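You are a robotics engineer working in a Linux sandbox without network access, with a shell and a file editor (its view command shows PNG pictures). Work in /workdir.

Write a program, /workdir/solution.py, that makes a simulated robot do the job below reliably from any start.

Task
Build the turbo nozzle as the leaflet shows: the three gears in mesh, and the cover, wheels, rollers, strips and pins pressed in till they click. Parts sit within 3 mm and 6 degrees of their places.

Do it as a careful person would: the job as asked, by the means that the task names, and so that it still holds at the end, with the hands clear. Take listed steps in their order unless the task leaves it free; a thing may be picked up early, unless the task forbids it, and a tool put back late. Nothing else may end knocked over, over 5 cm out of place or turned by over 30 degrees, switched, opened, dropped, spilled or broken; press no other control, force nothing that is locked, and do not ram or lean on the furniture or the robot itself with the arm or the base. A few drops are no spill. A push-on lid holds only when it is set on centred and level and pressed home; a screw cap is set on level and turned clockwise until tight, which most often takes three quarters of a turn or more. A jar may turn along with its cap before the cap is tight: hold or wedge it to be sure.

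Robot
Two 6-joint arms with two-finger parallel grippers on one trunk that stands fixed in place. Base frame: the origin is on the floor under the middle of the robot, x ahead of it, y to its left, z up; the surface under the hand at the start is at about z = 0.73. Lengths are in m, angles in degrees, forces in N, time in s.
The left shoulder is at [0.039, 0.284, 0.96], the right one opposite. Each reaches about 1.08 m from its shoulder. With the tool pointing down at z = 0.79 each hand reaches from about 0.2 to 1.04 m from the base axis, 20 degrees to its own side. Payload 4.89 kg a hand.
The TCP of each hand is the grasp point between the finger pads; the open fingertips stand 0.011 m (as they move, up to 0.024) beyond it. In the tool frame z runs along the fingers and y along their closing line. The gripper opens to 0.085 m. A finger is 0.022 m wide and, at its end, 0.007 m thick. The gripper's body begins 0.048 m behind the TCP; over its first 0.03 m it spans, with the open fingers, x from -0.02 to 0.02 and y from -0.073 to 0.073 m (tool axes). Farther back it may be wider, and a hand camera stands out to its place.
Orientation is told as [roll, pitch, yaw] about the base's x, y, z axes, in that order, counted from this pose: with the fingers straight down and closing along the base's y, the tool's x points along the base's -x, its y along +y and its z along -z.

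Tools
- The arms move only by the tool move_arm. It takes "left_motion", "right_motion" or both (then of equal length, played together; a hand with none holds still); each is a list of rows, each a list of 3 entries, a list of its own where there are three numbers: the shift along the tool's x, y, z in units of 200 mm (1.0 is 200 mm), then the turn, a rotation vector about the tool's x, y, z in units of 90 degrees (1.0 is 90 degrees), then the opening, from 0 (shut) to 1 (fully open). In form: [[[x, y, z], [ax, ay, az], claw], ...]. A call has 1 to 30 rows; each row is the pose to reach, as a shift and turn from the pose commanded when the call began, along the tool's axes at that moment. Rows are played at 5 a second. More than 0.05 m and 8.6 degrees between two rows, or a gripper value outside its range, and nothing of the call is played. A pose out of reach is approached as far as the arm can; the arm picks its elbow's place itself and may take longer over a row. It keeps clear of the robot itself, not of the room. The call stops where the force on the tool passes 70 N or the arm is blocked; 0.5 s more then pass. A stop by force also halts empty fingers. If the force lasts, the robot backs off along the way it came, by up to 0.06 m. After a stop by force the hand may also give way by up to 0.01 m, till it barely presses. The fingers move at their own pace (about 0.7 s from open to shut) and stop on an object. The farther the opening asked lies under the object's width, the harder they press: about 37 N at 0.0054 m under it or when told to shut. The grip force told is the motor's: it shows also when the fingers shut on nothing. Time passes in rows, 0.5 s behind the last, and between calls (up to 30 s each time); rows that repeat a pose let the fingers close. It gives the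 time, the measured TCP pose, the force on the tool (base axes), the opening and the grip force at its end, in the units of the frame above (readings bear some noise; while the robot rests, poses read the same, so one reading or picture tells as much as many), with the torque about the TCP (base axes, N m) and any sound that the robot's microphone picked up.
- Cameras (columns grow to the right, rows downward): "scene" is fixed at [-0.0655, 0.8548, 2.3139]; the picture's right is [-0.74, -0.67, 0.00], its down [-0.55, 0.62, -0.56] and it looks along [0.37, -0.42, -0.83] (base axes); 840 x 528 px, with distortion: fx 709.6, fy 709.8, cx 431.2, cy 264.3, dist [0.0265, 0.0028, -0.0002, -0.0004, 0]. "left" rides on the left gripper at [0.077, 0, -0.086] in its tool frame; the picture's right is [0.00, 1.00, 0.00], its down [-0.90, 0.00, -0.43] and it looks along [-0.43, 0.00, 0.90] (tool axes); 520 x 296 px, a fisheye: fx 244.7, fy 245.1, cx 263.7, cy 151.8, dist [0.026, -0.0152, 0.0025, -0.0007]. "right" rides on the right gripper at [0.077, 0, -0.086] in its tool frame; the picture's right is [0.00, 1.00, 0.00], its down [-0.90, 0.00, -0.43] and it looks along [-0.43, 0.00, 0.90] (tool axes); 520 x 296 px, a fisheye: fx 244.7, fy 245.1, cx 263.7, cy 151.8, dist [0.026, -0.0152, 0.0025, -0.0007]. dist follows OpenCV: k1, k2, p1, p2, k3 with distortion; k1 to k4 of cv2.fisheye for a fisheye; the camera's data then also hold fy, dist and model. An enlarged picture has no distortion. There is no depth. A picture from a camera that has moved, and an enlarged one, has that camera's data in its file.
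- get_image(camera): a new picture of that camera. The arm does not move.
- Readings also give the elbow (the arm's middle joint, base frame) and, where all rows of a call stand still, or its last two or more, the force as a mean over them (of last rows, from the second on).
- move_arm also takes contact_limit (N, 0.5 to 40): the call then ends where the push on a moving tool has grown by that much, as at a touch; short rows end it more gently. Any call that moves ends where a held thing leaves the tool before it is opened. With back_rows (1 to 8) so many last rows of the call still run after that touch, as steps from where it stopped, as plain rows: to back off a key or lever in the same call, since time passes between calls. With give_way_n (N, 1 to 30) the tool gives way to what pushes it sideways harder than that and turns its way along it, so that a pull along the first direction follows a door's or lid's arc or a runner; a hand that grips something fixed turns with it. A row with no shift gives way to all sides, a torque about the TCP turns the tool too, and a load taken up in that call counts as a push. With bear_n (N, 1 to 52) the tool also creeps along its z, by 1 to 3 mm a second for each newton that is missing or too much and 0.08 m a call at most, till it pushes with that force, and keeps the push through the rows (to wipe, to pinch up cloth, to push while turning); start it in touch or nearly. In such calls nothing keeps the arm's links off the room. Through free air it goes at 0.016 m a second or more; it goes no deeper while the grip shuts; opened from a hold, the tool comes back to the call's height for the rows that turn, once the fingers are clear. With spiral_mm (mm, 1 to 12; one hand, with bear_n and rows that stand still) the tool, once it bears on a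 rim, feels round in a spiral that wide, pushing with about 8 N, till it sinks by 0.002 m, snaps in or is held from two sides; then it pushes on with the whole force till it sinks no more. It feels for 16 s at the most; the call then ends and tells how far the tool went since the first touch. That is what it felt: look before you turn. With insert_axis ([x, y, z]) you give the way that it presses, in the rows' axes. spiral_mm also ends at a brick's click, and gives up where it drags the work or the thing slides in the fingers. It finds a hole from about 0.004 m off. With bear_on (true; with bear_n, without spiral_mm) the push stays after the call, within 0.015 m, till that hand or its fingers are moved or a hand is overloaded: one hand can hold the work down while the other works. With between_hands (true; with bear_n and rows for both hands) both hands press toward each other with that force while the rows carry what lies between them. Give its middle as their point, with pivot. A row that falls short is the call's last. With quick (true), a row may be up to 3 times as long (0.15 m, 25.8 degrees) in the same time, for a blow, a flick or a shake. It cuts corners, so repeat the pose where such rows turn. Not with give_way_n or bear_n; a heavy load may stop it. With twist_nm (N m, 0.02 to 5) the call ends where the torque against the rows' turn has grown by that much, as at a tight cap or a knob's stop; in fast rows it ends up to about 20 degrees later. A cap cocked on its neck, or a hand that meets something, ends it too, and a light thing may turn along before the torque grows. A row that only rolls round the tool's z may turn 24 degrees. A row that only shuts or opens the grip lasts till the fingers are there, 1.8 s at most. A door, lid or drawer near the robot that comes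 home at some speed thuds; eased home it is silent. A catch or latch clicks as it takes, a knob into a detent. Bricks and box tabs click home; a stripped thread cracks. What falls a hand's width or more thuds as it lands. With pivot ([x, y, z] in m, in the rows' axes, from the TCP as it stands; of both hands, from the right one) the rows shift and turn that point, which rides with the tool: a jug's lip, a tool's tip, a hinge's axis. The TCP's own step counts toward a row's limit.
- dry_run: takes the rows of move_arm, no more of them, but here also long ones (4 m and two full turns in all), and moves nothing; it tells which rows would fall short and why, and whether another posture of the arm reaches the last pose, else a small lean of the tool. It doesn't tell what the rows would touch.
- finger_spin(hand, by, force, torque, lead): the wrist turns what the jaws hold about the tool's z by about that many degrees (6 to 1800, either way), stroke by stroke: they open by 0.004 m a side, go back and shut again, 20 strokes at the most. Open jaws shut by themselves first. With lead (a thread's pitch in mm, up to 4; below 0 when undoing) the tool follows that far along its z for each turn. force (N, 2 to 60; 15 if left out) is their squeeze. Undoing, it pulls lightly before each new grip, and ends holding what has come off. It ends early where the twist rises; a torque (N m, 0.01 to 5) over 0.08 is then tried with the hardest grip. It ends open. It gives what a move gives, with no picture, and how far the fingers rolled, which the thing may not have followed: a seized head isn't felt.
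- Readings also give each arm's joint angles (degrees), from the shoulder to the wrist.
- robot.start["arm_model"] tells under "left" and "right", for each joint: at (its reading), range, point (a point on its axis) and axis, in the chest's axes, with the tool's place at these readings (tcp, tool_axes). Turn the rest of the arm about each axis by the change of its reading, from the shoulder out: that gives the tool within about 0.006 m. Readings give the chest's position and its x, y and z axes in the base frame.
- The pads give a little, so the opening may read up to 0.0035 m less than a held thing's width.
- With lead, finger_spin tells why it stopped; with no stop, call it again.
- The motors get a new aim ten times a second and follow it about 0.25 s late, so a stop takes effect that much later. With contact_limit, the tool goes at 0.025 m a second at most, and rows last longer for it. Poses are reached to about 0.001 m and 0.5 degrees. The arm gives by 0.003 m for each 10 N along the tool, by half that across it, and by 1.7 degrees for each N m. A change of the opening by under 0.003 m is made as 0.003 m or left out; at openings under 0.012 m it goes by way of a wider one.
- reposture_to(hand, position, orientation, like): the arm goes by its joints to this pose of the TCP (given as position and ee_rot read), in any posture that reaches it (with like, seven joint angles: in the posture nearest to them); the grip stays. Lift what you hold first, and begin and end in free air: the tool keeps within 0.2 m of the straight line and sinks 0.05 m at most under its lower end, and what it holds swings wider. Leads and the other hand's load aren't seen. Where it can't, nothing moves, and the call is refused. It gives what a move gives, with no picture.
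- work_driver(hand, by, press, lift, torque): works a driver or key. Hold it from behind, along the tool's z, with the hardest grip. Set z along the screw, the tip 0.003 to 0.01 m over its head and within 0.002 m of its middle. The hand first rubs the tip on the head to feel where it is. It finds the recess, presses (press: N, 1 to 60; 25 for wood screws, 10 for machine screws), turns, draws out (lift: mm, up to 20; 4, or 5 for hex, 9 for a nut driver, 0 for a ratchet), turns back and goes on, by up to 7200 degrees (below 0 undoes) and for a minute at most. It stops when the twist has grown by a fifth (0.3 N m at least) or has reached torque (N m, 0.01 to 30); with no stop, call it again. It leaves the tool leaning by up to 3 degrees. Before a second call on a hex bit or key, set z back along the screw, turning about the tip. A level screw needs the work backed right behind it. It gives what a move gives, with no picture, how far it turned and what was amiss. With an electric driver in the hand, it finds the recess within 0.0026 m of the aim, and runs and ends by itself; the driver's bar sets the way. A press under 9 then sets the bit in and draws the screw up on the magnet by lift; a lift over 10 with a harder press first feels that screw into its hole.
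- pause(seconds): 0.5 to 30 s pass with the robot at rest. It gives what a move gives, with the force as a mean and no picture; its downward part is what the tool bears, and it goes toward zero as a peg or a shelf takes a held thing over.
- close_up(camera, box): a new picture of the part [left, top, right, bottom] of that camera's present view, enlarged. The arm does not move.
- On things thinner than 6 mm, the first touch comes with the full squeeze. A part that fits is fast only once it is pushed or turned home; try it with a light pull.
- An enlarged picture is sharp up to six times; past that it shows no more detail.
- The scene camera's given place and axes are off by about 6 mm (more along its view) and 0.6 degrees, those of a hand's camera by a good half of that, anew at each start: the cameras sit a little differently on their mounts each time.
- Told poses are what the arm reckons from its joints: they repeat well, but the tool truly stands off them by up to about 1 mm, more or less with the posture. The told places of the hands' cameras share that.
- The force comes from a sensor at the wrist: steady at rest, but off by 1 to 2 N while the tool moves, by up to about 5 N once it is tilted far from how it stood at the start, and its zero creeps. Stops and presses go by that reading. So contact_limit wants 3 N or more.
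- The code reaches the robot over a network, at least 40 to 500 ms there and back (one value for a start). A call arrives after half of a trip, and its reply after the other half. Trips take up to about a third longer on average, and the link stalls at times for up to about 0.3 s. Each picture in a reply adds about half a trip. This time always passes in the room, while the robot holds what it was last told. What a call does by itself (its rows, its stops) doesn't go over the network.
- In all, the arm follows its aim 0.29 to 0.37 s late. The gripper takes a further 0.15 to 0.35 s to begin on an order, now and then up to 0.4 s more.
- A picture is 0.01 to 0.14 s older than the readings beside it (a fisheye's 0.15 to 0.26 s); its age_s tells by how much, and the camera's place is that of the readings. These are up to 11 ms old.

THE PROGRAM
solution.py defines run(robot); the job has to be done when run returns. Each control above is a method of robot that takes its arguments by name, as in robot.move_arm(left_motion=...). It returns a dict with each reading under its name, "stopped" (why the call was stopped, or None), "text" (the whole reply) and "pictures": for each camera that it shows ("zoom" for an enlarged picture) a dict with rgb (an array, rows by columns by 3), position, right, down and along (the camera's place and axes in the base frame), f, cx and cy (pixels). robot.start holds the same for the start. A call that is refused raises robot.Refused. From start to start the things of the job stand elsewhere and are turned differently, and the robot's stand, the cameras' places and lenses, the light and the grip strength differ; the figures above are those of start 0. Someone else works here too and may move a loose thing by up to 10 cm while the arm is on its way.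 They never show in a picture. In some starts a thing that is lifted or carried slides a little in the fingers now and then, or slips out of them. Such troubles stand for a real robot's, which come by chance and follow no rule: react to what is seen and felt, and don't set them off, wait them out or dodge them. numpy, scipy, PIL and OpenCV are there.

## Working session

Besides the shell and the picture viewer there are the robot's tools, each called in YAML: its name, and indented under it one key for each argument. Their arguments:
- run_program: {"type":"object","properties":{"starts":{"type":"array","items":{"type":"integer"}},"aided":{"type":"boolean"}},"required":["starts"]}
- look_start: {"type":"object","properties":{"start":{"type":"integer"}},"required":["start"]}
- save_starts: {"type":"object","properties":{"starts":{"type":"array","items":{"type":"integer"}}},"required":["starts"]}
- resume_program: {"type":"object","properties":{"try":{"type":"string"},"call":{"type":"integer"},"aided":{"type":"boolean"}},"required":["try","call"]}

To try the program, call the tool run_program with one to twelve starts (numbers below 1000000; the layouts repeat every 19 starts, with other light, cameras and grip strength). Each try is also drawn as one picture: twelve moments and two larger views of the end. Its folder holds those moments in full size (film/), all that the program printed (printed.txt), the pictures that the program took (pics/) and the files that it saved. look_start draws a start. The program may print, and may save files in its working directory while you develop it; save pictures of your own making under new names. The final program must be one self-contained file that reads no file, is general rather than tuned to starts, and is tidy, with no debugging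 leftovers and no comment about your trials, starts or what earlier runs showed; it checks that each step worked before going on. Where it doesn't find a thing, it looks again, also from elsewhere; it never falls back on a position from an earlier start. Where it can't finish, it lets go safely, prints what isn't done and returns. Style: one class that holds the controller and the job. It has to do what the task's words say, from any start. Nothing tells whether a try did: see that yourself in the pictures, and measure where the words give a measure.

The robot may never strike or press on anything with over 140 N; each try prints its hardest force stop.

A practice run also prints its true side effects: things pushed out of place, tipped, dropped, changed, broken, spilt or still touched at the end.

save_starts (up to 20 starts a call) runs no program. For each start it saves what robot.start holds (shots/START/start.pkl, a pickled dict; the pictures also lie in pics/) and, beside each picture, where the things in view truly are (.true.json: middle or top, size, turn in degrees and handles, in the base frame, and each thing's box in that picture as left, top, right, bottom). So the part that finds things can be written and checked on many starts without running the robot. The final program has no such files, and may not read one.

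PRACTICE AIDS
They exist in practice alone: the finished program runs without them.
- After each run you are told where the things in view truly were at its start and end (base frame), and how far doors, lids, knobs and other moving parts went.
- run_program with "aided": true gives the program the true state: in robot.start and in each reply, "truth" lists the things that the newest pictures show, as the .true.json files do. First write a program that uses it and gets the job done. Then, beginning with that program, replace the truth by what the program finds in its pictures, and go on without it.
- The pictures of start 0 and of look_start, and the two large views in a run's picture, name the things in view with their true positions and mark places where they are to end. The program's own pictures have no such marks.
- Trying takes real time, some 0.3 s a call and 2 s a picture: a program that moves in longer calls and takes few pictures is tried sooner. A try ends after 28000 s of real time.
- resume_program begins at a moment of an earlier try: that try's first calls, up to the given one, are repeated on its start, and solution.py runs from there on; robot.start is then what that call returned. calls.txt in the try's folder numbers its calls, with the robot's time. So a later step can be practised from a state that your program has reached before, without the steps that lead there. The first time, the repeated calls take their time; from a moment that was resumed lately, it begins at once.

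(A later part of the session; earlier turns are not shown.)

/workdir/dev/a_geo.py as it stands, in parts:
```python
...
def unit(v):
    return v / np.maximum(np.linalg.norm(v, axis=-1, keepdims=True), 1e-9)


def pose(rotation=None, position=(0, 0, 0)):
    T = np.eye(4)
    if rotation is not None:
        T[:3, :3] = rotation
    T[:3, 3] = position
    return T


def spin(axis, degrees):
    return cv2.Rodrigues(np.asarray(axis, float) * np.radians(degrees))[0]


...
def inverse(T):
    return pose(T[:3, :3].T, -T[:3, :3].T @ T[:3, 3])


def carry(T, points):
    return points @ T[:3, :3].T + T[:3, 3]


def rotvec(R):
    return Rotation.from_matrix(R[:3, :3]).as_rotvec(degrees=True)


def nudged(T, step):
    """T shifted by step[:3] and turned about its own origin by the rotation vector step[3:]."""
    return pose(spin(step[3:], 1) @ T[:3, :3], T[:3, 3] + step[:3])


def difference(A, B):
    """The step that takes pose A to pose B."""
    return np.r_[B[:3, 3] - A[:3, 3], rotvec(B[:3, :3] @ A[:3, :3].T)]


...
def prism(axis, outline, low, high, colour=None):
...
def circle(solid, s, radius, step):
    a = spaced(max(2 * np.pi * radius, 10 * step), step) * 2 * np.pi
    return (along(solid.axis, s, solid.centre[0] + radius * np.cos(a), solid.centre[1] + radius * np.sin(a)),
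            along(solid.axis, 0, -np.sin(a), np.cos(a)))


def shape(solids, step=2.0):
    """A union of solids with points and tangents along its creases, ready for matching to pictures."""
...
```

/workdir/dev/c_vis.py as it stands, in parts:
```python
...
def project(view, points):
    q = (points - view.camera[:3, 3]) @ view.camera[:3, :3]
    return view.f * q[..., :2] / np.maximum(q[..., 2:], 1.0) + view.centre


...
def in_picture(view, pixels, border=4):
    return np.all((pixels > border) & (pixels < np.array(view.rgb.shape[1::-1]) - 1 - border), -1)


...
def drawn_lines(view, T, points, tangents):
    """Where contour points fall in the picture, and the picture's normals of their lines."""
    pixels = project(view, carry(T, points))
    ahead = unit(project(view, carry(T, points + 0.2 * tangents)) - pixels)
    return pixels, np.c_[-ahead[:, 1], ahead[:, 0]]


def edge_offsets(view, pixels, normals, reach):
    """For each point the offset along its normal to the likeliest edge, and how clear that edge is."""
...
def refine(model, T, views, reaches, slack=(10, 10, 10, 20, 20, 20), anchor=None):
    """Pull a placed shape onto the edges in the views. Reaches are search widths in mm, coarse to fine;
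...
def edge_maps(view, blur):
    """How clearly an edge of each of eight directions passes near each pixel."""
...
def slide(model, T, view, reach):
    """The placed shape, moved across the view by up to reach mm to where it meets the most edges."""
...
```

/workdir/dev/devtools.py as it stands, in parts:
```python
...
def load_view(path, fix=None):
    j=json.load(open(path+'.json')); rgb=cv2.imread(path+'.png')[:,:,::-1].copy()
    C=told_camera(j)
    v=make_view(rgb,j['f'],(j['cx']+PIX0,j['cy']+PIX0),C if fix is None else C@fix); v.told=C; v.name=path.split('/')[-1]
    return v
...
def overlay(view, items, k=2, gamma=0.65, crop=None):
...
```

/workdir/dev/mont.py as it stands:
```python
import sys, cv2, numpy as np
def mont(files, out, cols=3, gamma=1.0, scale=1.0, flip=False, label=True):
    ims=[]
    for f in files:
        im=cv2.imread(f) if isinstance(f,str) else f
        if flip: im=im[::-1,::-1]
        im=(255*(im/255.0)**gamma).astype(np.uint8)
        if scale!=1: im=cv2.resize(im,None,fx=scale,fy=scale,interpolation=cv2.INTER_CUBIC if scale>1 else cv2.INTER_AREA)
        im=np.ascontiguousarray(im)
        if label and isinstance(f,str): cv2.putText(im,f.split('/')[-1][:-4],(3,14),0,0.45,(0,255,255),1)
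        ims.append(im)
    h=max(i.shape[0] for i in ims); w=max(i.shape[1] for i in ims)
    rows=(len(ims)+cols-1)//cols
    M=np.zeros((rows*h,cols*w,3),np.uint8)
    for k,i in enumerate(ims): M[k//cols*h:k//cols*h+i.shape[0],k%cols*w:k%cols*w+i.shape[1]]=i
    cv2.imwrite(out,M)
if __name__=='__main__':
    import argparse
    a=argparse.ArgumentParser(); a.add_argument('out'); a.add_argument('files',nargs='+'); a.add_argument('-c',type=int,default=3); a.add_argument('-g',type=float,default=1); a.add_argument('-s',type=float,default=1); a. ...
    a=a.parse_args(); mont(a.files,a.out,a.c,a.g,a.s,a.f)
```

```bash
cd /workdir; python3 dev/mont.py /tmp/m1.png runs/007_start0/lz_open.png runs/007_start0/lz_50.png runs/007_start0/lz_25.png runs/007_start0/lz_0.png runs/007_start1/lz_50.png runs/007_start2/lz_25.png -c 3 -g 0.6; cat runs/007_start0/printed.txt | cut -c1-300 | head -30; tail -22 runs/007_start0/solution.py; python3 - <<'E'
import pickle,numpy as np
for i in range(19):
    s=pickle.load(open(f'shots/{i}/start.pkl','rb'))
    print(i,s['chest position'],s['chest axes'][0],s['arm_model']['left']['point'][0],s['left_position'],s['right_position'],s['left_ee_rot'],s['right_ee_rot'])
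E
```

```text
begin 1798311424.5611496 2 /workdir/runs/007_start0
move 2.11 sim 1.7
move 2.71 sim 3.7
short move 1.3 sim 4.7
pause10 11.33 sim 15.3
img 2.7 sim 15.3
zoom 1.68 sim 15.3
zoom 1.75 sim 15.3
scene 2.33 sim 15.3
claw 2.74 sim 18.4
0.0428
zoom 1.85 sim 18.4
claw 1.66 sim 19.9
0.0207
zoom 1.62 sim 19.9
claw 1.85 sim 21.6
0.0
zoom 2.61 sim 21.6
cpu 0.06 sim 21.6
every row is in reach
dry 0.58 sim 21.6
{'stopped': None, 'text': "left hand would fall short: row 1, 2, 3 (row 1: the arm would meet the robot's body; short by 0.0 m and 35.0 degrees; no clear posture reaches the last pose from here)", 'left hand would fall short': "row 1, 2, 3 (row 1: the arm would meet the robot's body; short by 0.0 m 
dry 0.92 sim 21.6
end 1798311464.3493319
    print('begin', time.time(), os.cpu_count(), os.getcwd())
    t=time.time(); 
    def lap(n):
        nonlocal t
        print(n, round(time.time()-t,2), 'sim', b.last.get('time')); t=time.time()
    b.go('left', [0.40, 0.30, 1.05], R0); lap('move')
    b.go('right', [0.40, -0.30, 1.05], R0); lap('move')
    b.go('left', [0.40, 0.31, 1.05], R0); lap('short move')
    b.last=robot.pause(seconds=10); lap('pause10')
    b.img('left','l_open'); lap('img')
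    b.zoom('left',[143,100,383,296],'lz_open'); lap('zoom')
    b.zoom('left',[0,0,520,296],'lz_all'); lap('zoom')
    b.img('scene','s'); lap('scene')
    for c in (0.5,0.25,0.0):
        b.go('left',claw=c); lap('claw'); print(b.last['left_gripper_width'])
        b.zoom('left',[183,130,343,290],'lz_%d'%(c*100)); lap('zoom')
    a=np.random.rand(500,500)
    for i in range(20): a@a
    lap('cpu')
    print(robot.dry_run(left_motion=[[[0,0,0],[0,1,0],1]])['text']); lap('dry')
    print(robot.dry_run(left_motion=[[[0,0,0],[0,-1,0],1],[[0,0,0],[0,-1,0],1],[[-4,0,0],[0,0,0],1]])); lap('dry')
    print('end', time.time())
0 [0.0001, 0.0, 0.9602] [1.0, 0.0, 0.0] [0.06, 0.42, 0.0] [0.5187, 0.2126, 0.9988] [0.547, -0.123, 0.9938] [0.0, 0.0, 0.0] [0.0, 0.0, 0.0]
1 [0.0001, 0.0, 0.96] [1.0, 0.0, 0.0] [0.06, 0.42, 0.0] [0.5373, 0.16, 1.0467] [0.5366, -0.2814, 1.091] [0.0, 0.0, 0.0] [0.0, 0.0, 0.0]
2 [0.0, -0.0, 0.9598] [1.0, 0.0004, 0.0] [0.06, 0.42, 0.0] [0.6683, 0.2114, 1.0503] [0.5934, -0.4565, 1.0619] [0.0, 0.0, 0.1] [0.0, 0.0, 0.0]
3 [0.0001, -0.0, 0.9599] [1.0, 0.0004, 0.0] [0.06, 0.42, 0.0] [0.545, 0.1301, 0.9844] [0.6604, -0.4443, 1.0071] [0.0, 0.0, 0.0] [0.0, 0.0, 0.0]
4 [0.0001, -0.0001, 0.96] [1.0, 0.0004, 0.0] [0.06, 0.42, 0.0] [0.619, 0.1053, 1.0432] [0.4892, -0.3872, 0.9998] [-0.1, 0.0, 0.1] [0.3, 0.0, -0.3]
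5 [-0.0001, -0.0, 0.9598] [1.0, 0.0004, 0.0] [0.06, 0.42, 0.0] [0.5282, 0.1863, 1.003] [0.6458, -0.3237, 1.0508] [-0.1, 0.0, -0.1] [0.0, -0.1, 0.1]
6 [0.0001, -0.0, 0.96] [1.0, 0.0, 0.0] [0.06, 0.42, 0.0] [0.6459, 0.2705, 1.0249] [0.5516, -0.2663, 1.0805] [0.0, -0.2, 0.1] [0.0, 0.0, 0.1]
7 [0.0, -0.0001, 0.96] [1.0, 0.0004, 0.0] [0.06, 0.42, 0.0] [0.6239, 0.2876, 1.0336] [0.5737, -0.294, 0.983] [0.0, 0.0, 0.1] [0.0, 0.0, 0.1]
8 [-0.0001, 0.0002, 0.9599] [1.0, 0.0004, 0.0] [0.06, 0.42, 0.0] [0.5393, 0.1529, 1.0139] [0.6103, -0.3301, 0.9894] [0.0, 0.2, 0.2] [0.0, 0.0, 0.0]
9 [0.0, 0.0, 0.96] [1.0, 0.0004, 0.0] [0.06, 0.42, 0.0] [0.6264, 0.1994, 1.0658] [0.6002, -0.3212, 1.0786] [-0.1, 0.0, 0.0] [0.0, 0.0, 0.0]
10 [0.0002, 0.0, 0.96] [1.0, 0.0, 0.0] [0.06, 0.42, 0.0] [0.6782, 0.2175, 1.0375] [0.6374, -0.208, 0.9892] [0.0, 0.0, 0.0] [0.1, 0.0, 0.0]
11 [0.0001, -0.0, 0.96] [1.0, 0.0, 0.0] [0.06, 0.42, 0.0] [0.5868, 0.2413, 1.0417] [0.6589, -0.1964, 1.0609] [0.0, 0.0, 0.0] [0.0, 0.0, 0.0]
12 [-0.0001, -0.0002, 0.96] [1.0, 0.0, 0.0] [0.06, 0.42, 0.0] [0.6988, 0.2778, 0.9988] [0.6847, -0.2911, 0.99] [0.0, 0.0, 0.0] [0.0, 0.0, 0.0]
13 [-0.0002, 0.0001, 0.9601] [1.0, 0.0, 0.0] [0.06, 0.42, 0.0] [0.6385, 0.3603, 1.0832] [0.5305, -0.1822, 1.0337] [0.0, -0.1, -0.1] [0.0, -0.1, 0.0]
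14 [-0.0, 0.0, 0.9601] [1.0, 0.0, 0.0] [0.06, 0.42, 0.0] [0.5328, 0.1766, 1.0881] [0.6209, -0.272, 1.0321] [0.1, 0.0, 0.2] [0.0, 0.0, 0.1]
15 [0.0002, 0.0002, 0.9601] [1.0, 0.0004, 0.0] [0.06, 0.42, 0.0] [0.529, 0.1855, 1.026] [0.5888, -0.3361, 1.0558] [0.0, 0.0, 0.0] [0.0, 0.0, 0.0]
16 [-0.0, -0.0002, 0.96] [1.0, 0.0, 0.0] [0.06, 0.42, 0.0] [0.5956, 0.1203, 1.0599] [0.615, -0.4256, 1.0464] [0.0, 0.0, -0.1] [0.0, -0.1, 0.0]
17 [-0.0, 0.0, 0.9601] [1.0, 0.0, 0.0] [0.06, 0.42, 0.0] [0.6388, 0.1317, 1.0115] [0.6679, -0.4352, 1.0373] [0.0, 0.0, 0.0] [0.0, 0.0, 0.0]
18 [-0.0, -0.0, 0.96] [1.0, 0.0, 0.0] [0.06, 0.42, 0.0] [0.5254, 0.1958, 1.0515] [0.6284, -0.2576, 1.0563] [0.2, 0.0, 0.0] [0.0, 0.1, -0.1]
```

View /tmp/m1.png

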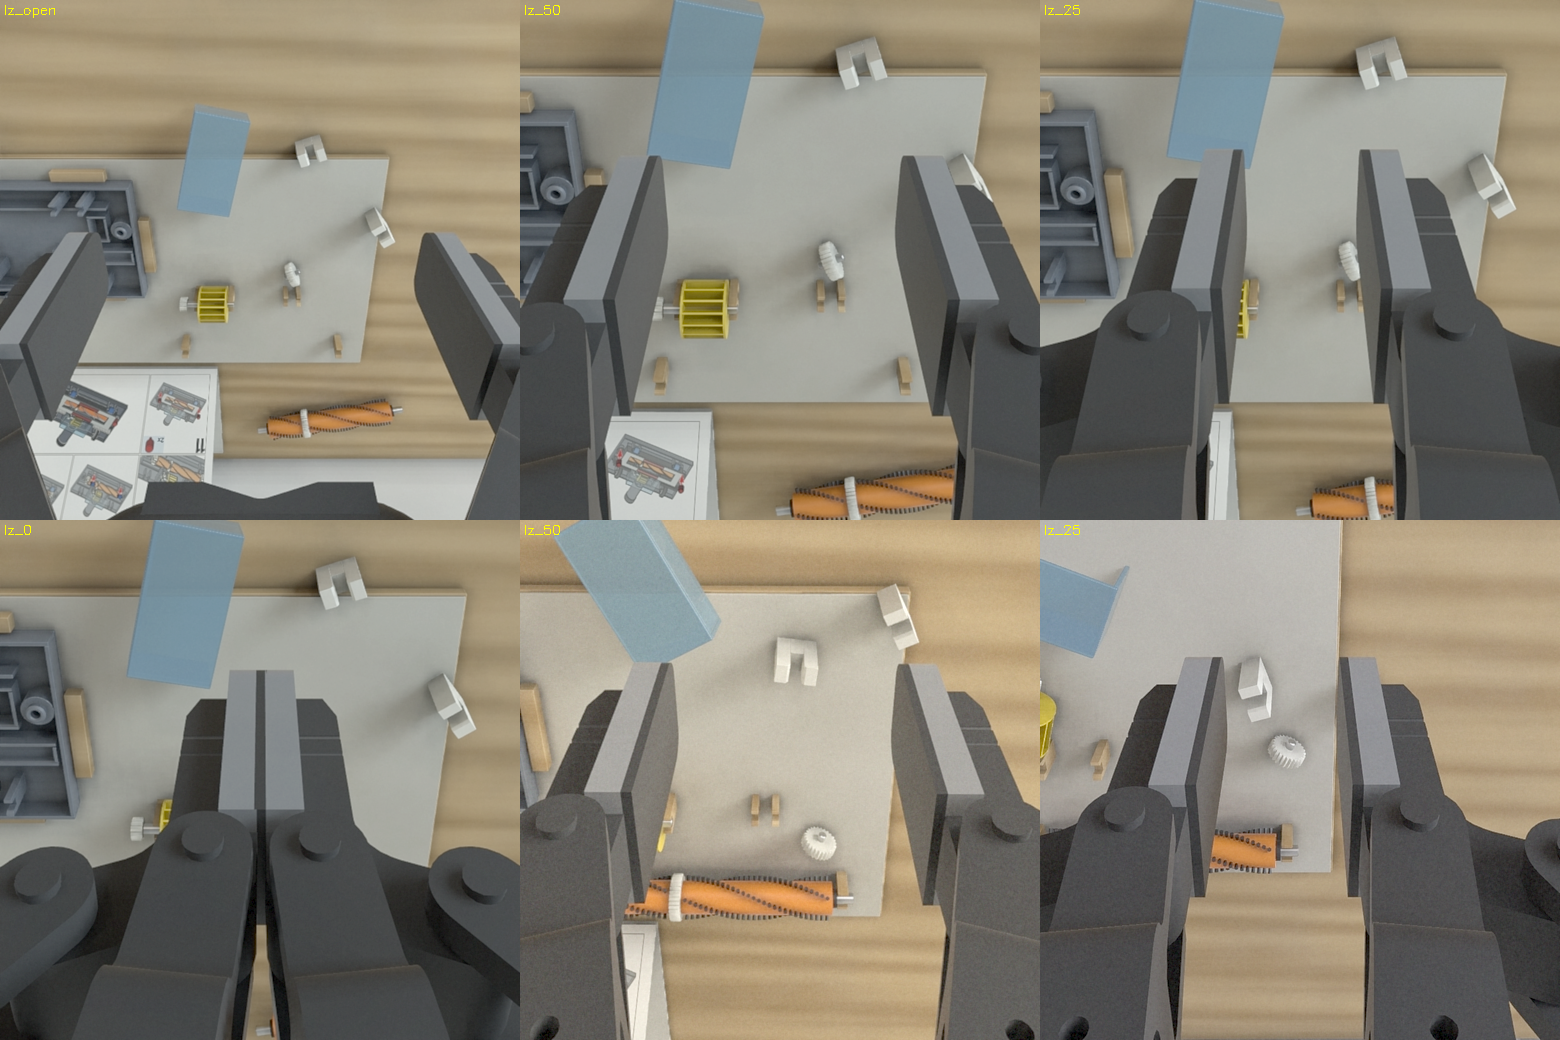

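```bash
cd /workdir; cat > dev/t5.py <<'E'
import pickle, sys
for f in ('a_geo','c_vis','devtools'): exec(open(f'dev/{f}.py').read())
def tip(w): return np.sqrt(57.5**2-(w/2-5.7)**2)-33
def pads(w,P):
    p=Record(**P); t=tip(w)+p.dt; S=[]
    r=p.r
    half=[(p.hx,t-p.L),(p.hx,t-r),(p.hx-r*(1-np.cos(.65)),t-r+r*np.sin(.65)),(p.hx-r,t)]
    out=half+[(-x,z) for x,z in half[::-1]]
    for s in (-1,1):
        g=w/2+p.dg
        S+=[prism(1,out,s*g,s*(g+p.th))]
    m=shape(S,1.0)
    # rubber line
    z=np.arange(t-p.L+0.5,t-r,1.0)
    extra=np.vstack([np.c_[0*z+p.hx,0*z+s*(w/2+p.dg+p.rub),z] for s in (-1,1)])
    m.points=np.vstack([m.points,extra]); m.tangents=np.vstack([m.tangents,0*extra+Z])
    keep=m.points[:,2]>t-p.L+0.01
    keep|=(m.points[:,0]>p.hx-0.01)
    m.points=m.points[keep]; m.tangents=m.tangents[keep]
    return m
P=dict(hx=11,L=37.5,r=4,dt=0,dg=0,th=7.5,rub=1.15)
fixL=pickle.load(open('dev/fixL.pkl','rb')); print(fixL)
Tt=pose(np.diag([-1.,1,-1]),[400,310,1050])
ims=[]
for st in (0,1,2):
  for n,w in (('lz_open',85.1),('lz_50',42.8),('lz_25',20.7),('lz_0',0.0)):
    v=load_view(f'runs/007_start{st}/{n}')
    m=pads(w,P)
    T0=slide(m,Tt,v,6)
    r=refine(m,T0,[v],(2,1.2,0.8,0.5,0.3,0.3),slack=(5,5,5,1,1,1))
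    F=inverse(v.camera)@Tt@inverse(r.T)@v.camera
    print(st,n,np.round(F[:3,3],2),np.round(rotvec(F),2),round(r.share,2),np.round(np.sqrt(np.diag(np.linalg.inv(r.weight))),3))
    if st==0: ims.append(overlay(v,[(m,r.T)]))
print(np.round(fixL[:3,3],2),rotvec(fixL))
cv2.imwrite('/tmp/o.png',np.hstack([ims[1][250:900],ims[3][250:900,200:840]]))
E
python3 dev/t5.py
```

```text
[[ 9.99999651e-01 -7.33573492e-04  3.98757219e-04  1.81398690e-01]
 [ 7.33471305e-04  9.99999698e-01  2.56350950e-04 -1.15394620e+00]
 [-3.98945151e-04 -2.56058384e-04  9.99999888e-01  3.06200443e+00]
 [ 0.00000000e+00  0.00000000e+00  0.00000000e+00  1.00000000e+00]]
0 lz_open [0.25 2.72 0.92] [ 0.1   0.34 -0.57] 0.54 [0.086 0.069 0.195 0.176 0.327 0.177]
0 lz_50 [1.4  0.27 4.8 ] [-0.14  0.11  0.03] 0.63 [0.075 0.028 0.122 0.085 0.203 0.102]
0 lz_25 [-0.7   0.48  3.24] [ 0.24  0.8  -0.59] 0.56 [0.147 0.029 0.216 0.145 0.251 0.169]
0 lz_0 [-0.34  0.32  3.16] [ 0.24  0.1  -0.01] 0.5 [0.584 0.181 0.766 0.167 0.386 0.932]
1 lz_open [ 0.52  0.44 -2.3 ] [-0.22 -0.06 -0.3 ] 0.65 [0.08  0.069 0.114 0.149 0.25  0.178]
1 lz_50 [ 1.36  0.13 -4.34] [-0.07 -0.36 -0.14] 0.57 [0.08  0.027 0.135 0.089 0.211 0.105]
1 lz_25 [0.52 3.46 1.01] [ 1.01 -0.05 -0.37] 0.61 [0.145 0.024 0.22  0.093 0.24  0.111]
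1 lz_0 [-0.56 -0.24 -2.52] [-0.49 -0.3  -0.09] 0.45 [0.647 0.201 0.912 0.204 0.463 1.042]
2 lz_open [ 3.39 -0.56 -0.96] [-0.11  0.33 -0.08] 0.64 [0.082 0.072 0.117 0.149 0.262 0.184]
2 lz_50 [ 3.62 -1.23 -1.76] [-0.34  0.26 -0.04] 0.62 [0.071 0.024 0.134 0.08  0.244 0.099]
2 lz_25 [ 1.59  1.6  -0.61] [ 1.1   0.92 -0.3 ] 0.54 [0.154 0.033 0.23  0.134 0.207 0.155]
2 lz_0 [ 2.16 -1.76 -1.7 ] [-0.62  0.12  0.1 ] 0.48 [0.61  0.186 0.858 0.194 0.43  0.902]
[ 0.18 -1.15  3.06] [-0.01467945  0.02285249  0.04202774]
```

View /tmp/o.png

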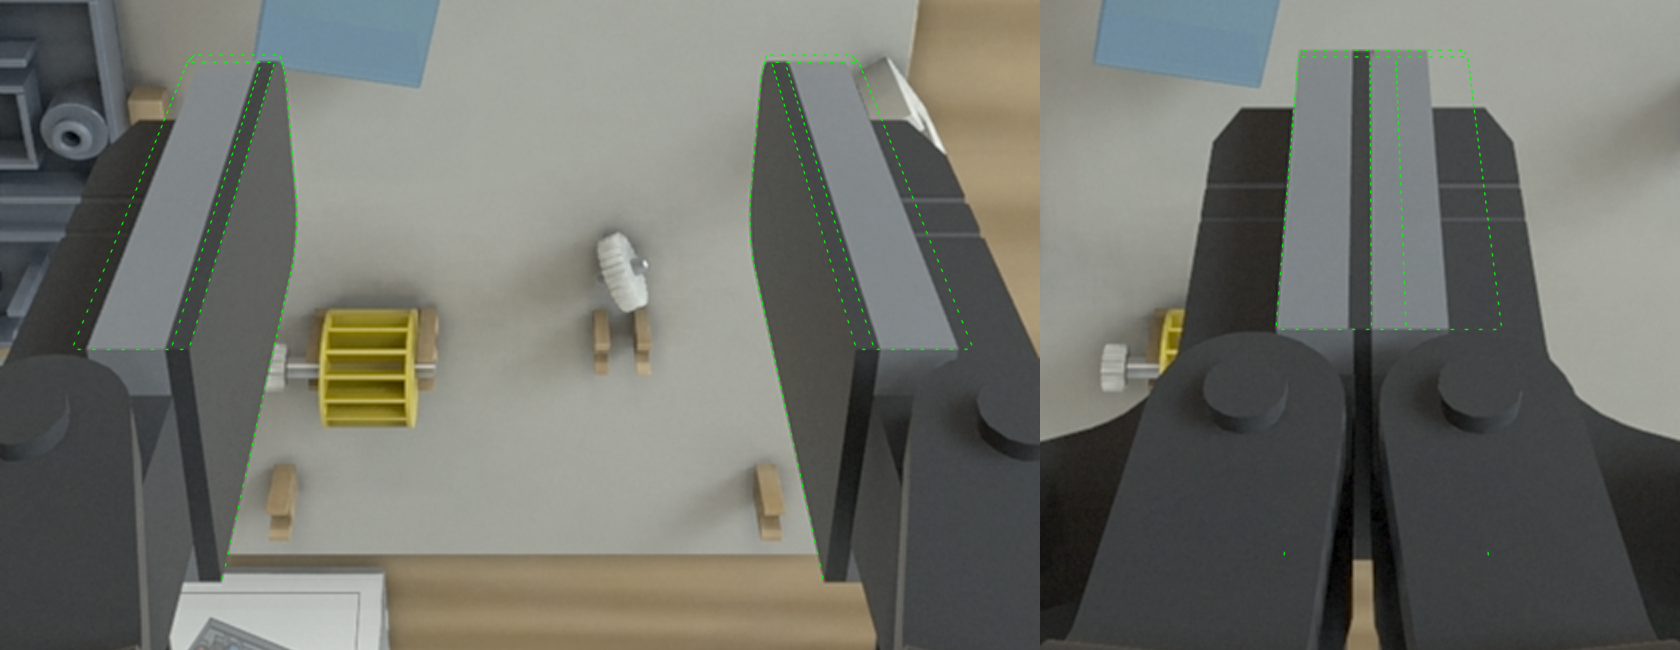

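```bash
cd /workdir; cat > dev/t6.py <<'E'
import pickle, sys
for f in ('a_geo','c_vis','devtools'): exec(open(f'dev/{f}.py').read())
def tip(w): return np.sqrt(57.5**2-(w/2-5.7)**2)-33
def lines(w,P):
    p=Record(**P); t=tip(w)+p.dt; L=[]
    for s in (-1,1):
        g=w/2+p.dg
        for y in (0,p.rub,p.th):
            L.append(((p.hx,s*(g+y),t-p.L+1),(p.hx,s*(g+y),t-6),20))
        L.append(((p.hx,s*(g+p.rub+.5),t-p.L),(p.hx,s*(g+p.th-.5),t-p.L),6))
        L.append(((p.hx-p.r*.6,s*(g+.5),t-p.r*.8*.1-p.e),(p.hx-p.r*.6,s*(g+p.th-.5),t-p.r*.8*.1-p.e),6))
        L.append(((-p.hx,s*g,t-p.L+1),(-p.hx,s*g,t-6),20))
        L.append(((-p.hx+5,s*g,t),(p.hx-5,s*g,t),10))
        L.append(((-p.hx+1,s*g,t-p.L),(p.hx-1,s*g,t-p.L),10))
        L.append(((-p.hx,s*g,t-p.L),(-p.hx,s*(g+p.rub),t-p.L),2))
    pts=np.vstack([np.linspace(a,b,n) for a,b,n in L]); tg=np.vstack([np.tile(unit(np.subtract(b,a)),(n,1)) for a,b,n in L])
    return pts,tg
P=dict(hx=11,L=37.5,r=4,dt=0,dg=-0.2,th=6.5,rub=1.3,e=0)
fixL=pickle.load(open('dev/fixL.pkl','rb'))
Tt=pose(np.diag([-1.,1,-1]),[400,310,1050])
V=[(st,load_view(f'runs/007_start{st}/{n}'),w) for st in (0,1,2) for n,w in (('lz_open',85.1),('lz_50',42.8),('lz_25',20.7))]
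F0=[np.array([0.2,-1.15,3.06,0,0,0]),np.array([0.8,0,-3,0,0,0.]),np.array([3.4,-1,-1.5,0,0,0.])]
names=['L','dg','th','rub','e']
def unpack(x):
    Q=dict(P); Q.update(zip(names,x[:len(names)])); return Q,x[len(names):].reshape(3,6)
def cam(v,f): return v.told@pose(spin(f[3:],1),f[:3])
x=np.r_[[P[n] for n in names],np.ravel(F0)]
for reach in (8,6,4,3,2,2):
    Q,F=unpack(x); obs=[]
    for st,v,w in V:
        v.camera=cam(v,F[st]); px,n=drawn_lines(v,Tt,*lines(w,Q)); o,c=edge_offsets(v,px,n,reach); c=c*in_picture(v,px)
        obs.append((px+o[:,None]*n,n,c))
    def res(x):
        Q,F=unpack(x); r=[]
        for (st,v,w),(t,n,c) in zip(V,obs):
            v.camera=cam(v,F[st]); r.append(np.sum((project(v,carry(Tt,lines(w,Q)[0]))-t)*n,1)*c)
        return np.concatenate(r+[F[:,3:].ravel()*0.5])
    s=least_squares(res,x,loss='cauchy',f_scale=max(0.4,reach/5)); x=s.x
Q,F=unpack(x); print({k:round(v,2) for k,v in Q.items()}); print(np.round(F,2)); print(np.median(np.abs(s.fun)),np.percentile(np.abs(s.fun),90))
ims=[]
for st,v,w in V[:3]:
    v.camera=cam(v,F[st]); im=overlay(v,[],k=2)
    for p in project(v,carry(Tt,lines(w,Q)[0])): cv2.circle(im,tuple(np.rint(((p+.5)*2-.5)*16).astype(int)),12,(0,255,0),-1,cv2.LINE_AA,4)
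    ims.append(im)
cv2.imwrite('/tmp/o.png',np.vstack([ims[0][420:900],ims[1][280:880]]))
E
python3 dev/t6.py
```

```text
{'hx': 11, 'L': np.float64(37.16), 'r': 4, 'dt': 0, 'dg': np.float64(-0.35), 'th': np.float64(6.55), 'rub': np.float64(1.52), 'e': np.float64(-0.55)}
[[ 0.9   0.07  4.78 -0.12  0.14  0.05]
 [ 0.72  0.8  -1.77  0.03 -0.12 -0.3 ]
 [ 3.56 -0.33 -0.03  0.01  0.26 -0.05]]
0.1659522948183007 1.8386505318182802
```

View /tmp/o.png

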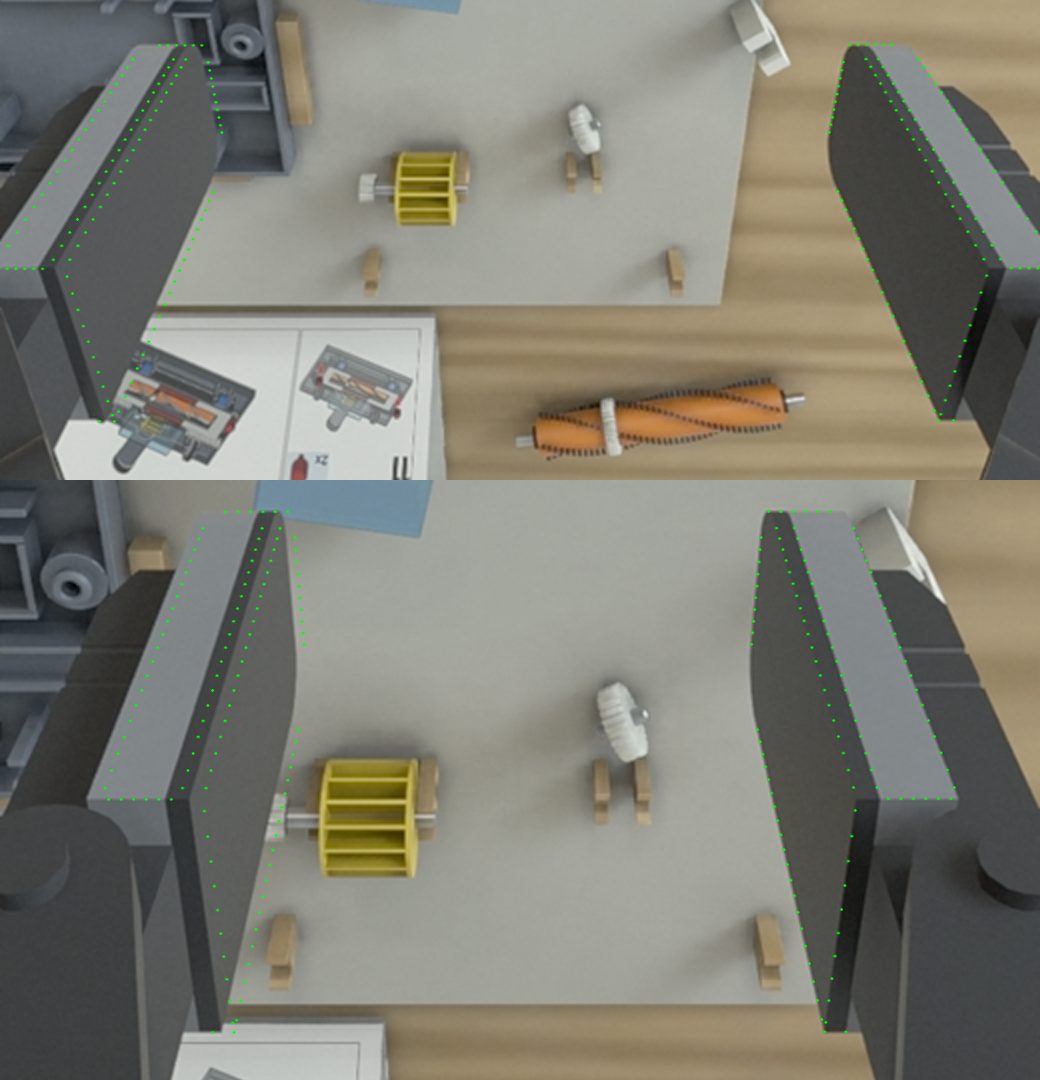

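```bash
cd /workdir; python3 - <<'E'
s=open('dev/t6.py').read()
s=s.replace("names=['L'","""g=np.arange(-7,7.1,0.5); G=np.stack(np.meshgrid(g,g,g),-1).reshape(-1,3)
for st in range(3):
    sc=0
    for s_,v,w in V:
        if s_!=st or w!=42.8: continue
        v.camera=v.told; pts,tg=lines(w,P); px,n=drawn_lines(v,Tt,pts,tg); maps=edge_maps(v,2)
        bins=np.rint(np.arctan2(n[:,1],n[:,0])*8/np.pi).astype(int)%8
        q=np.clip(np.rint(project(v,carry(Tt,pts)[None]-(G@v.told[:3,:3].T)[:,None])).astype(int),0,519)
        sc=sc+maps[bins,q[...,1],q[...,0]].mean(1)
    F0[st][:3]=G[np.argmax(sc)]; print(F0[st],sc.max())
names=['L'""").replace("(8,6,4,3,2,2)","(3,3,2,2,2)").replace("rub=1.3,e=0","rub=1.4,e=-0.5")
open('dev/t6.py','w').write(s)
E
python3 dev/t6.py
```

```text
[1.5 0.5 6.  0.  0.  0. ] 0.74776405
[ 0.5  0.5 -3.   0.   0.   0. ] 0.64700913
[ 4.  -0.5 -0.5  0.   0.   0. ] 0.7420206
{'hx': 11, 'L': np.float64(37.5), 'r': 4, 'dt': 0, 'dg': np.float64(0.14), 'th': np.float64(6.62), 'rub': np.float64(1.54), 'e': np.float64(-0.57)}
[[ 1.47  0.6   4.2   0.16  0.08  0.04]
 [ 0.67  0.39 -2.95 -0.12 -0.12 -0.32]
 [ 2.47 -0.45 -1.59  0.07  0.67 -0.33]]
0.2541305992532896 1.8908189830447963
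```

```bash
cd /workdir; cat >> dev/t6.py <<'E'
np.set_printoptions(linewidth=200,suppress=True)
for st,v,w in V:
    v.camera=cam(v,F[st]); px,n=drawn_lines(v,Tt,*lines(w,Q)); n=n*np.sign(np.where(np.abs(n[:,:1])>0.3,n[:,:1],n[:,1:])); o,c=edge_offsets(v,px,n,5)
    idx=np.cumsum([20,20,20,6,6,20,10,10,2]*2)[:-1]
    print(st,w,np.round([np.median(a) for a in np.split(o,idx)],1))
E
python3 dev/t6.py; cat runs/007_start1/printed.txt runs/007_start2/printed.txt | grep '^0\.'
```

```text
[1.5 0.5 6.  0.  0.  0. ] 0.74776405
[ 0.5  0.5 -3.   0.   0.   0. ] 0.64700913
[ 4.  -0.5 -0.5  0.   0.   0. ] 0.7420206
{'hx': 11, 'L': np.float64(37.5), 'r': 4, 'dt': 0, 'dg': np.float64(0.14), 'th': np.float64(6.62), 'rub': np.float64(1.54), 'e': np.float64(-0.57)}
[[ 1.47  0.6   4.2   0.16  0.08  0.04]
 [ 0.67  0.39 -2.95 -0.12 -0.12 -0.32]
 [ 2.47 -0.45 -1.59  0.07  0.67 -0.33]]
0.2541305992532896 1.8908189830447963
0 85.1 [-0.2 -0.1 -0.4  0.1  0.1 -0.3  0.2 -0.1 -0.2  0.1  0.2  0.3  0.4  0.9  0.4  0.2  0.3 -0.4]
0 42.8 [ 0.3  0.2  0.1  0.1  0.1  0.2  0.1  0.3 -0.5 -0.4 -0.2 -0.3  0.1  0.  -0.2 -0.2 -0.2 -0.3]
0 20.7 [ 0.  -0.  -0.   0.  -0.8  0.  -0.1  0.  -0.4 -0.1  0.  -0.1  0.2 -0.3  0.   0.   0.  -0.3]
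1 85.1 [-0.1  0.  -0.1  0.4  0.8 -0.  -0.1 -0.4 -0.3 -0.3 -0.2 -0.  -0.   0.7  0.2  0.1 -0.2 -0.2]
1 42.8 [ 1.7  1.8  1.8 -0.1 -0.3  2.   1.8  2.  -1.  -3.2 -3.  -2.9 -0.7 -0.8 -2.2 -2.1 -3.5 -1.1]
1 20.7 [-1.8 -1.8 -1.8  0.2  0.2 -1.2 -1.1 -2.  -0.5  0.1  0.3  0.2  0.  -0.2  0.9  0.8  0.4  0.3]
2 85.1 [-0.3 -0.3 -0.1  0.6  0.8 -0.  -0.1 -0.7 -0.2 -0.3 -0.2 -0.  -0.1  0.1  0.3 -0.  -0.7 -0.5]
2 42.8 [ 0.  -0.   0.2  0.5  0.2  1.   0.7 -0.  -0.1 -2.5 -2.3 -2.3 -0.3 -0.8 -1.3 -1.3 -2.9 -0.5]
2 20.7 [-3.5 -3.7 -3.4  0.7  0.1 -2.3 -2.1 -4.   0.2  0.7  1.   0.8  0.1 -0.4  1.7  0.4  1.  -0.1]
0.0424
0.0212
0.0
0.0423
0.0217
0.0
```

```bash
cd /workdir; python3 - <<'E'
s=open('dev/t6.py').read()
s=s.replace("(('lz_open',85.1),('lz_50',42.8),('lz_25',20.7))]","(('lz_open',85.1),('lz_50',(42.8,42.4,42.3)[st]),('lz_25',(20.7,21.2,21.7)[st]))]").replace("w!=42.8","abs(w-42)>2")
open('dev/t6.py','w').write(s)
E
python3 dev/t6.py
```

```text
[1.5 0.5 6.  0.  0.  0. ] 0.74776405
[ 0.5  1.  -2.   0.   0.   0. ] 0.659389
[4.  0.  0.5 0.  0.  0. ] 0.75855535
{'hx': 11, 'L': np.float64(37.37), 'r': 4, 'dt': 0, 'dg': np.float64(0.04), 'th': np.float64(6.59), 'rub': np.float64(1.52), 'e': np.float64(-0.46)}
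[[ 1.46  0.39  4.7  -0.01  0.08  0.03]
 [ 1.28  0.33 -2.73 -0.15 -0.34 -0.17]
 [ 3.57 -0.78 -1.01 -0.15  0.26 -0.07]]
0.205073539401869 0.6427583809622892
0 85.1 [ 0.   0.1 -0.2 -0.1  0.  -0.2  0.3  0.2 -0.3 -0.1  0.   0.1  0.   0.7  0.3  0.   0.  -0.7]
0 42.8 [ 0.2  0.1  0.1  0.1  0.2  0.   0.   0.1 -0.4 -0.4 -0.1 -0.2  0.1  0.2 -0.  -0.1 -0.  -0.3]
0 20.7 [-0.3 -0.4 -0.4  0.1 -0.6 -0.3 -0.4 -0.4 -0.3  0.2  0.4  0.2  0.3 -0.1  0.4  0.3  0.5 -0.2]
1 85.1 [-0.1 -0.  -0.3  0.1  0.1 -0.3 -0.1 -0.2 -0.3  0.   0.1  0.3  0.2  0.7  0.4  0.2  0.5 -0.1]
1 42.4 [ 0.8  0.7  0.6  0.  -0.9  0.6  0.6  0.8 -0.8 -1.  -0.7 -0.7 -0.  -0.7 -0.5 -0.6 -0.7 -0.5]
1 21.2 [ 0.  -0.1 -0.1  0.1 -0.4 -0.1 -0.  -0.  -0.5 -0.1  0.1  0.   0.2 -0.5  0.1  0.   0.1  0.3]
2 85.1 [ 0.1  0.   0.  -0.4  0.1 -0.1  0.1  0.3 -0.7 -0.1 -0.1 -0.1 -0.2  0.5  0.1 -0.1 -0.2 -0.8]
2 42.3 [-0.4 -0.7 -0.4  0.2  0.1 -0.5 -0.7 -0.8 -0.   0.2  0.4  0.2  0.2  0.1  0.4  0.3  0.6  0.1]
2 21.7 [ 0.5  0.2  0.4  0.1 -0.1  0.3  0.2  0.5 -0.2 -0.8 -0.5 -0.8  0.  -0.  -0.5 -1.5 -0.7 -0.2]
```

```bash
cd /workdir; cat > dev/d_kin.py <<'E'


# ---------------------------------------------------------------- the arms

DOWN = np.diag([-1.0, 1.0, -1.0])
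UPPER_ARM, FOREARM, WRIST_LINK, WRIST_OFFSET, HAND_LENGTH = 425, 392, 100, 134, 242
FULL_OPENING = 85.0


def posture(arm, T):
    """The arm's heading, wrist angles and points along its links for a tool pose; None if out of reach."""
    wrist = T[:3, 3] - HAND_LENGTH * T[:3, 2]
    out = wrist - arm.base
    span = np.hypot(out[0], out[1])
    if span < 2 * WRIST_OFFSET:
        return None
    heading = np.degrees(np.arctan2(out[1], out[0]) + arm.side * np.arcsin(WRIST_OFFSET / span))
    frame = spin(Z, heading)
    M = frame.T @ T[:3, :3] @ DOWN
    pitch, lean, roll = np.degrees([np.arctan2(M[0, 2], M[2, 2]), -np.arcsin(np.clip(M[1, 2], -1, 1)),
                                    np.arctan2(M[1, 0], M[1, 1])])
    knuckle = wrist - WRIST_LINK * frame @ spin(Y, pitch)[:, 0]
    ahead, _, above = frame.T @ (knuckle - arm.base)
    length = np.hypot(ahead, above)
    if not 260 < length < UPPER_ARM + FOREARM - 8 or abs(lean) > 70 or abs(roll) > 167 or abs(pitch) > 80:
        return None
    rise = np.arctan2(above, ahead) + np.arccos((UPPER_ARM ** 2 + length ** 2 - FOREARM ** 2) / (2 * UPPER_ARM * length))
    elbow = arm.base + UPPER_ARM * frame @ (np.cos(rise), 0, np.sin(rise))
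    cuff = arm.base + frame @ (ahead, 0, above)
    return Record(angles=np.array([heading, pitch, lean, roll]), stretch=length / (UPPER_ARM + FOREARM),
                  links=np.vstack([np.linspace(elbow, cuff, 5), knuckle, wrist, wrist + 90 * T[:3, 2]]))


def tool_rotation(angles):
    return Rotation.from_euler('Z', angles[0], degrees=True).as_matrix() @ \
        Rotation.from_euler('YXZ', angles[1:], degrees=True).as_matrix() @ DOWN


def line_of_poses(start, goal, length=4.0, angle=1.0):
    """Poses on the straight way to a goal, at most so many mm and degrees apart."""
    step = difference(start, goal)
    count = int(max(np.linalg.norm(step[:3]) / length, np.linalg.norm(step[3:]) / angle)) + 1
    return [nudged(start, step * (i + 1) / count) for i in range(count)]


def eased(poses, length=42.0, angle=7.2):
    """Rows picked from closely spaced poses so that the move starts and ends gently."""
    steps = np.array([difference(a, b) for a, b in zip(poses, poses[1:])])
    cost = np.maximum(np.linalg.norm(steps[:, :3], axis=1) / length, np.linalg.norm(steps[:, 3:], axis=1) / angle)
    done = np.r_[0, np.cumsum(cost)]
    count = int(done[-1]) + 3
    pace = np.minimum(np.minimum(np.arange(count), np.arange(count)[::-1]) + 0.8, 2.0)
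    marks = np.cumsum(pace) / pace.sum() * done[-1]
    return [poses[np.argmin(np.abs(done - mark))] for mark in marks[:-1]] + [poses[-1]]
E
cat > /tmp/t.py <<'E'
for f in ('a_geo','d_kin'): exec(open(f'dev/{f}.py').read())
L=Record(base=np.array([60,420,960.2]),side=1); R=Record(base=np.array([60,-420,960.2]),side=-1)
def T(p,r): return pose(Rotation.from_euler('xyz',r,degrees=True).as_matrix()@DOWN,p)
for arm,p,r in ((R,(550.4,-198.2,1012.4),(0,-64.6,90.2)),(L,(550.4,49.8,899.7),(0,0,-90)),(L,(518.7,212.6,998.8),(0,0,0))):
    q=posture(arm,T(p,r)); print(q.angles,q.links[0],q.stretch, np.abs(tool_rotation(q.angles)-T(p,r)[:3,:3]).max())
E
python3 /tmp/t.py
```

```text
[-15.45929898  29.61575586  60.43620261 123.16572733] [ 116.09872947 -435.51464747 1381.19552048] 0.5347718649008101 3.3306690738754696e-16
[-24.45243062   0.          -0.         -65.54756938] [ 212.89156728  350.47654073 1350.60447906] 0.6506699826935858 4.0988398041204033e-17
[-8.89258758  0.         -0.          8.89258758] [  80.36650987  416.81338906 1384.69976535] 0.5833587300695827 4.268033171290607e-18
```

```bash
cd /workdir; cat > dev/collect.py <<'E'

import json
class Dev:
    def __init__(self, robot):
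        self.robot = robot; self.state = robot.start
        chest = 1000 * np.array(robot.start['chest position'])
        self.arms = {n: Record(name=n, side=s, base=chest + 1000 * np.array(robot.start['arm_model'][n]['point'][0]), opening=85.0,
                               lens=robot.start['pictures'][n]) for n, s in (('left', 1), ('right', -1))}
        for a in self.arms.values():
            a.mount = inverse(self.tool(a)) @ self.camera(a.lens)
    @staticmethod
    def camera(p):
        u, _, vt = np.linalg.svd(np.array([p['right'], p['down'], p['along']], float).T)
        return pose(u @ vt, 1000 * np.array(p['position']))
    def tool(self, arm):
        return pose(Rotation.from_euler('xyz', self.state[arm.name + '_ee_rot'], degrees=True).as_matrix() @ DOWN,
                    1000 * np.array(self.state[arm.name + '_position']))
    def play(self, arm, poses, **options):
        for i in range(0, len(poses), 24):
            back = inverse(self.tool(arm))
            rows = [[list((back @ T)[:3, 3] / 200), list(rotvec(back @ T) / 90), arm.opening / 85] for T in poses[i:i + 24]]
            self.state = self.robot.move_arm(**{arm.name + '_motion': rows}, **options)
            if self.state['stopped']:
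                print('stopped', self.state['stopped']); return False
        return True
    def travel(self, arm, goal):
        start = self.tool(arm); a, b = posture(arm, start), posture(arm, goal)
        n = int(max(np.abs(b.angles - a.angles).sum(), np.linalg.norm(goal[:3, 3] - start[:3, 3]) / 4)) + 2
        poses = [pose(tool_rotation(a.angles + t * (b.angles - a.angles)), start[:3, 3] + t * (goal[:3, 3] - start[:3, 3])) for t in np.linspace(0, 1, n)]
        ok = self.play(arm, eased(poses) + [goal])
        d = difference(self.tool(arm), goal)
        if np.abs(d).max() > 1: print('off', np.round(d, 1))
        return ok
    def viewpoint(self, arm, target, dist, heading, slant, gaze=12):
        R = spin(Z, heading) @ spin(Y, gaze - slant) @ DOWN
        ray = R @ spin(Y, -gaze) @ Z
        return pose(R, np.array(target) - dist * ray - R @ arm.mount[:3, 3])
    def shoot(self, arm, target, radius, name, half=None):
        q = carry(inverse(self.tool(arm) @ arm.mount), np.array(target, float))
        c = np.array([arm.lens['cx'], arm.lens['cy']]) + arm.lens['f'] * unit(q[:2]) * np.arctan2(np.hypot(*q[:2]), q[2])
        half = half or max(43, arm.lens['f'] * np.arctan(radius / np.linalg.norm(q)))
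        c = np.clip(c, half, np.array([520, 296]) - half)
        self.state = self.robot.close_up(camera=arm.name, box=[int(v) for v in np.r_[c - half, c + half]])
        pic = self.state['pictures']['zoom']
        cv2.imwrite(name + '.png', pic['rgb'][:, :, ::-1])
        j = {k: (v.tolist() if hasattr(v, 'tolist') else v) for k, v in pic.items() if k != 'rgb'}
        j.update(tool=self.tool(arm).tolist(), width=1000 * self.state[arm.name + '_gripper_width'], hand=arm.name)
        json.dump(j, open(name + '.json', 'w'))
    def look(self, arm, target, dist, heading, slants, radius, name):
        for slant in slants:
            T = self.viewpoint(arm, target, dist, heading, slant)
            if posture(arm, T):
                self.travel(arm, T); self.shoot(arm, target, radius, name); return
        print('no view', name)

def run(robot):
    d = Dev(robot); L, R = d.arms['left'], d.arms['right']
    truth = robot.start['truth']
    hs = [t for t in (truth if isinstance(truth, list) else truth['things']) if 'housing' in t['name']]
    H = np.array([hs[0]['centre'][0] * 1000 - 48, hs[0]['centre'][1] * 1000, 742])
    json.dump(H.tolist(), open('H.json', 'w'))
    park = lambda a: pose(DOWN, (430, a.side * 480, 1080))
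    d.travel(R, park(R))
    for a in (L, R):
        n = a.name[0]
        d.look(a, H + (30, 0, 20), 450, 0, (0, 10, 20), 230, n + '_h0')
        for k, (hd, sl) in enumerate(((0, 10), (-70, 30), (70, 30), (0, 40))):
            d.look(a, H + (20, 0, 20), 260, hd, (sl, sl + 10), 85, n + '_h%d' % (k + 1))
        for i, y in enumerate((130, 400)):
            for j, x in enumerate(((-70, 200), (200, -70))[i]):
                d.look(a, H + (x, a.side * y, 0), 460, 0, (0, 10, 20, 30, 40) if x < 0 else (15, 25, 35, 45), 178, n + '_s%d%d' % (i, j))
        for w in (85, 50, 25):
            a.opening = w; d.play(a, [d.tool(a)] * 5)
            d.shoot(a, carry(d.tool(a), np.array([0, 0, 0.])), 0, n + '_p%d' % w, half=(120, 90, 70)[(85, 50, 25).index(w)])
        a.opening = 85
        d.travel(a, park(a))
E
cat dev/a_geo.py dev/d_kin.py dev/collect.py > solution.py
```

```text
(no output)
```

run_program:
  starts: [0]
  aided: true

```text
start 0: the program crashed; ended at 6 s after 3 calls; force stops 0; side effects: none; picture: runs/009_start0/film.png
truly, at the start (base frame, m): white bearing block middle [0.587, 0.433, 0.759], turned -54.0 degrees; white bearing block middle [0.504, 0.358, 0.747], turned -161.0 degrees; brush roll middle [0.925, 0.405, 0.746], turned -78.0 degrees; idler gear middle [0.654, 0.344, 0.755], turned 116.0 degrees; yellow turbine middle [0.69, 0.247, 0.764], turned -90.0 degrees; nozzle sole middle [0.77, -0.195, 0.755], turned -90.0 degrees; large rear wheel middle [0.782, 0.006, 0.753], turned -157.0 degrees; small blue roller middle [0.64, -0.136, 0.751], turned 40.0 degrees; bristle strip middle [0.499, -0.011, 0.743], turned -125.0 degrees; red lock pin middle [0.491, -0.165, 0.746], turned 169.0 degrees; large rear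 wheel middle [0.661, -0.24, 0.753], turned -157.0 degrees; small blue roller middle [0.599, -0.217, 0.751], turned 95.0 degrees; bristle strip middle [0.582, -0.337, 0.748], turned 94.0 degrees; red lock pin middle [0.649, -0.344, 0.751], turned 58.0 degrees; clear turbine cover middle [0.511, 0.261, 0.755], turned 167.0 degrees; nozzle housing middle [0.639, 0.04, 0.763], turned -90.0 degrees
truly, at the end (base frame, m): white bearing block middle [0.587, 0.433, 0.759], turned -54.0 degrees; white bearing block middle [0.504, 0.358, 0.747], turned -161.0 degrees; brush roll middle [0.925, 0.405, 0.746], turned -78.0 degrees; idler gear middle [0.654, 0.344, 0.755], turned 116.0 degrees; yellow turbine middle [0.69, 0.247, 0.764], turned -90.0 degrees; nozzle sole middle [0.77, -0.195, 0.755], turned -90.0 degrees; large rear wheel middle [0.782, 0.006, 0.753], turned -157.0 degrees; small blue roller middle [0.64, -0.136, 0.751], turned 40.0 degrees; bristle strip middle [0.499, -0.011, 0.743], turned -125.0 degrees; red lock pin middle [0.491, -0.165, 0.746], turned 169.0 degrees; large rear wheel middle [0.661, -0.24, 0.753], turned -157.0 degrees; small blue roller middle [0.599, -0.217, 0.751], turned 95.0 degrees; bristle strip middle [0.582, -0.337, 0.748], turned 94.0 degrees; red lock pin middle [0.649, -0.344, 0.751], turned 58.0 degrees; clear turbine cover middle [0.511, 0.261, 0.755], turned 167.0 degrees; nozzle housing middle [0.639, 0.04, 0.763], turned -90.0 degrees
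Traceback (most recent call last):
  File "solution.py", line 304, in run
    d.look(a, H + (30, 0, 20), 450, 0, (0, 10, 20), 230, n + '_h0')
    ~~~~~~^^^^^^^^^^^^^^^^^^^^^^^^^^^^^^^^^^^^^^^^^^^^^^^^^^^^^^^^^
  File "solution.py", line 291, in look
    self.travel(arm, T); self.shoot(arm, target, radius, name); return
                         ~~~~~~~~~~^^^^^^^^^^^^^^^^^^^^^^^^^^^
  File "solution.py", line 285, in shoot
    j.update(tool=self.tool(arm).tolist(), width=1000 * self.state[arm.name + '_gripper_width'], hand=arm.name)
                  ~~~~~~~~~^^^^^
  File "solution.py", line 254, in tool
    return pose(Rotation.from_euler('xyz', self.state[arm.name + '_ee_rot'], degrees=True).as_matrix() @ DOWN,
                                           ~~~~~~~~~~^^^^^^^^^^^^^^^^^^^^^^
KeyError: 'left_ee_rot'
```

```bash
cd /workdir; python3 - <<'E'
s=open('dev/collect.py').read()
s=s.replace("self.state = self.robot.close_up(","out = self.robot.close_up(").replace("pic = self.state['pictures']['zoom']","pic = out['pictures']['zoom']")
open('dev/collect.py','w').write(s)
E
cat dev/a_geo.py dev/d_kin.py dev/collect.py > solution.py
```

```text
(no output)
```

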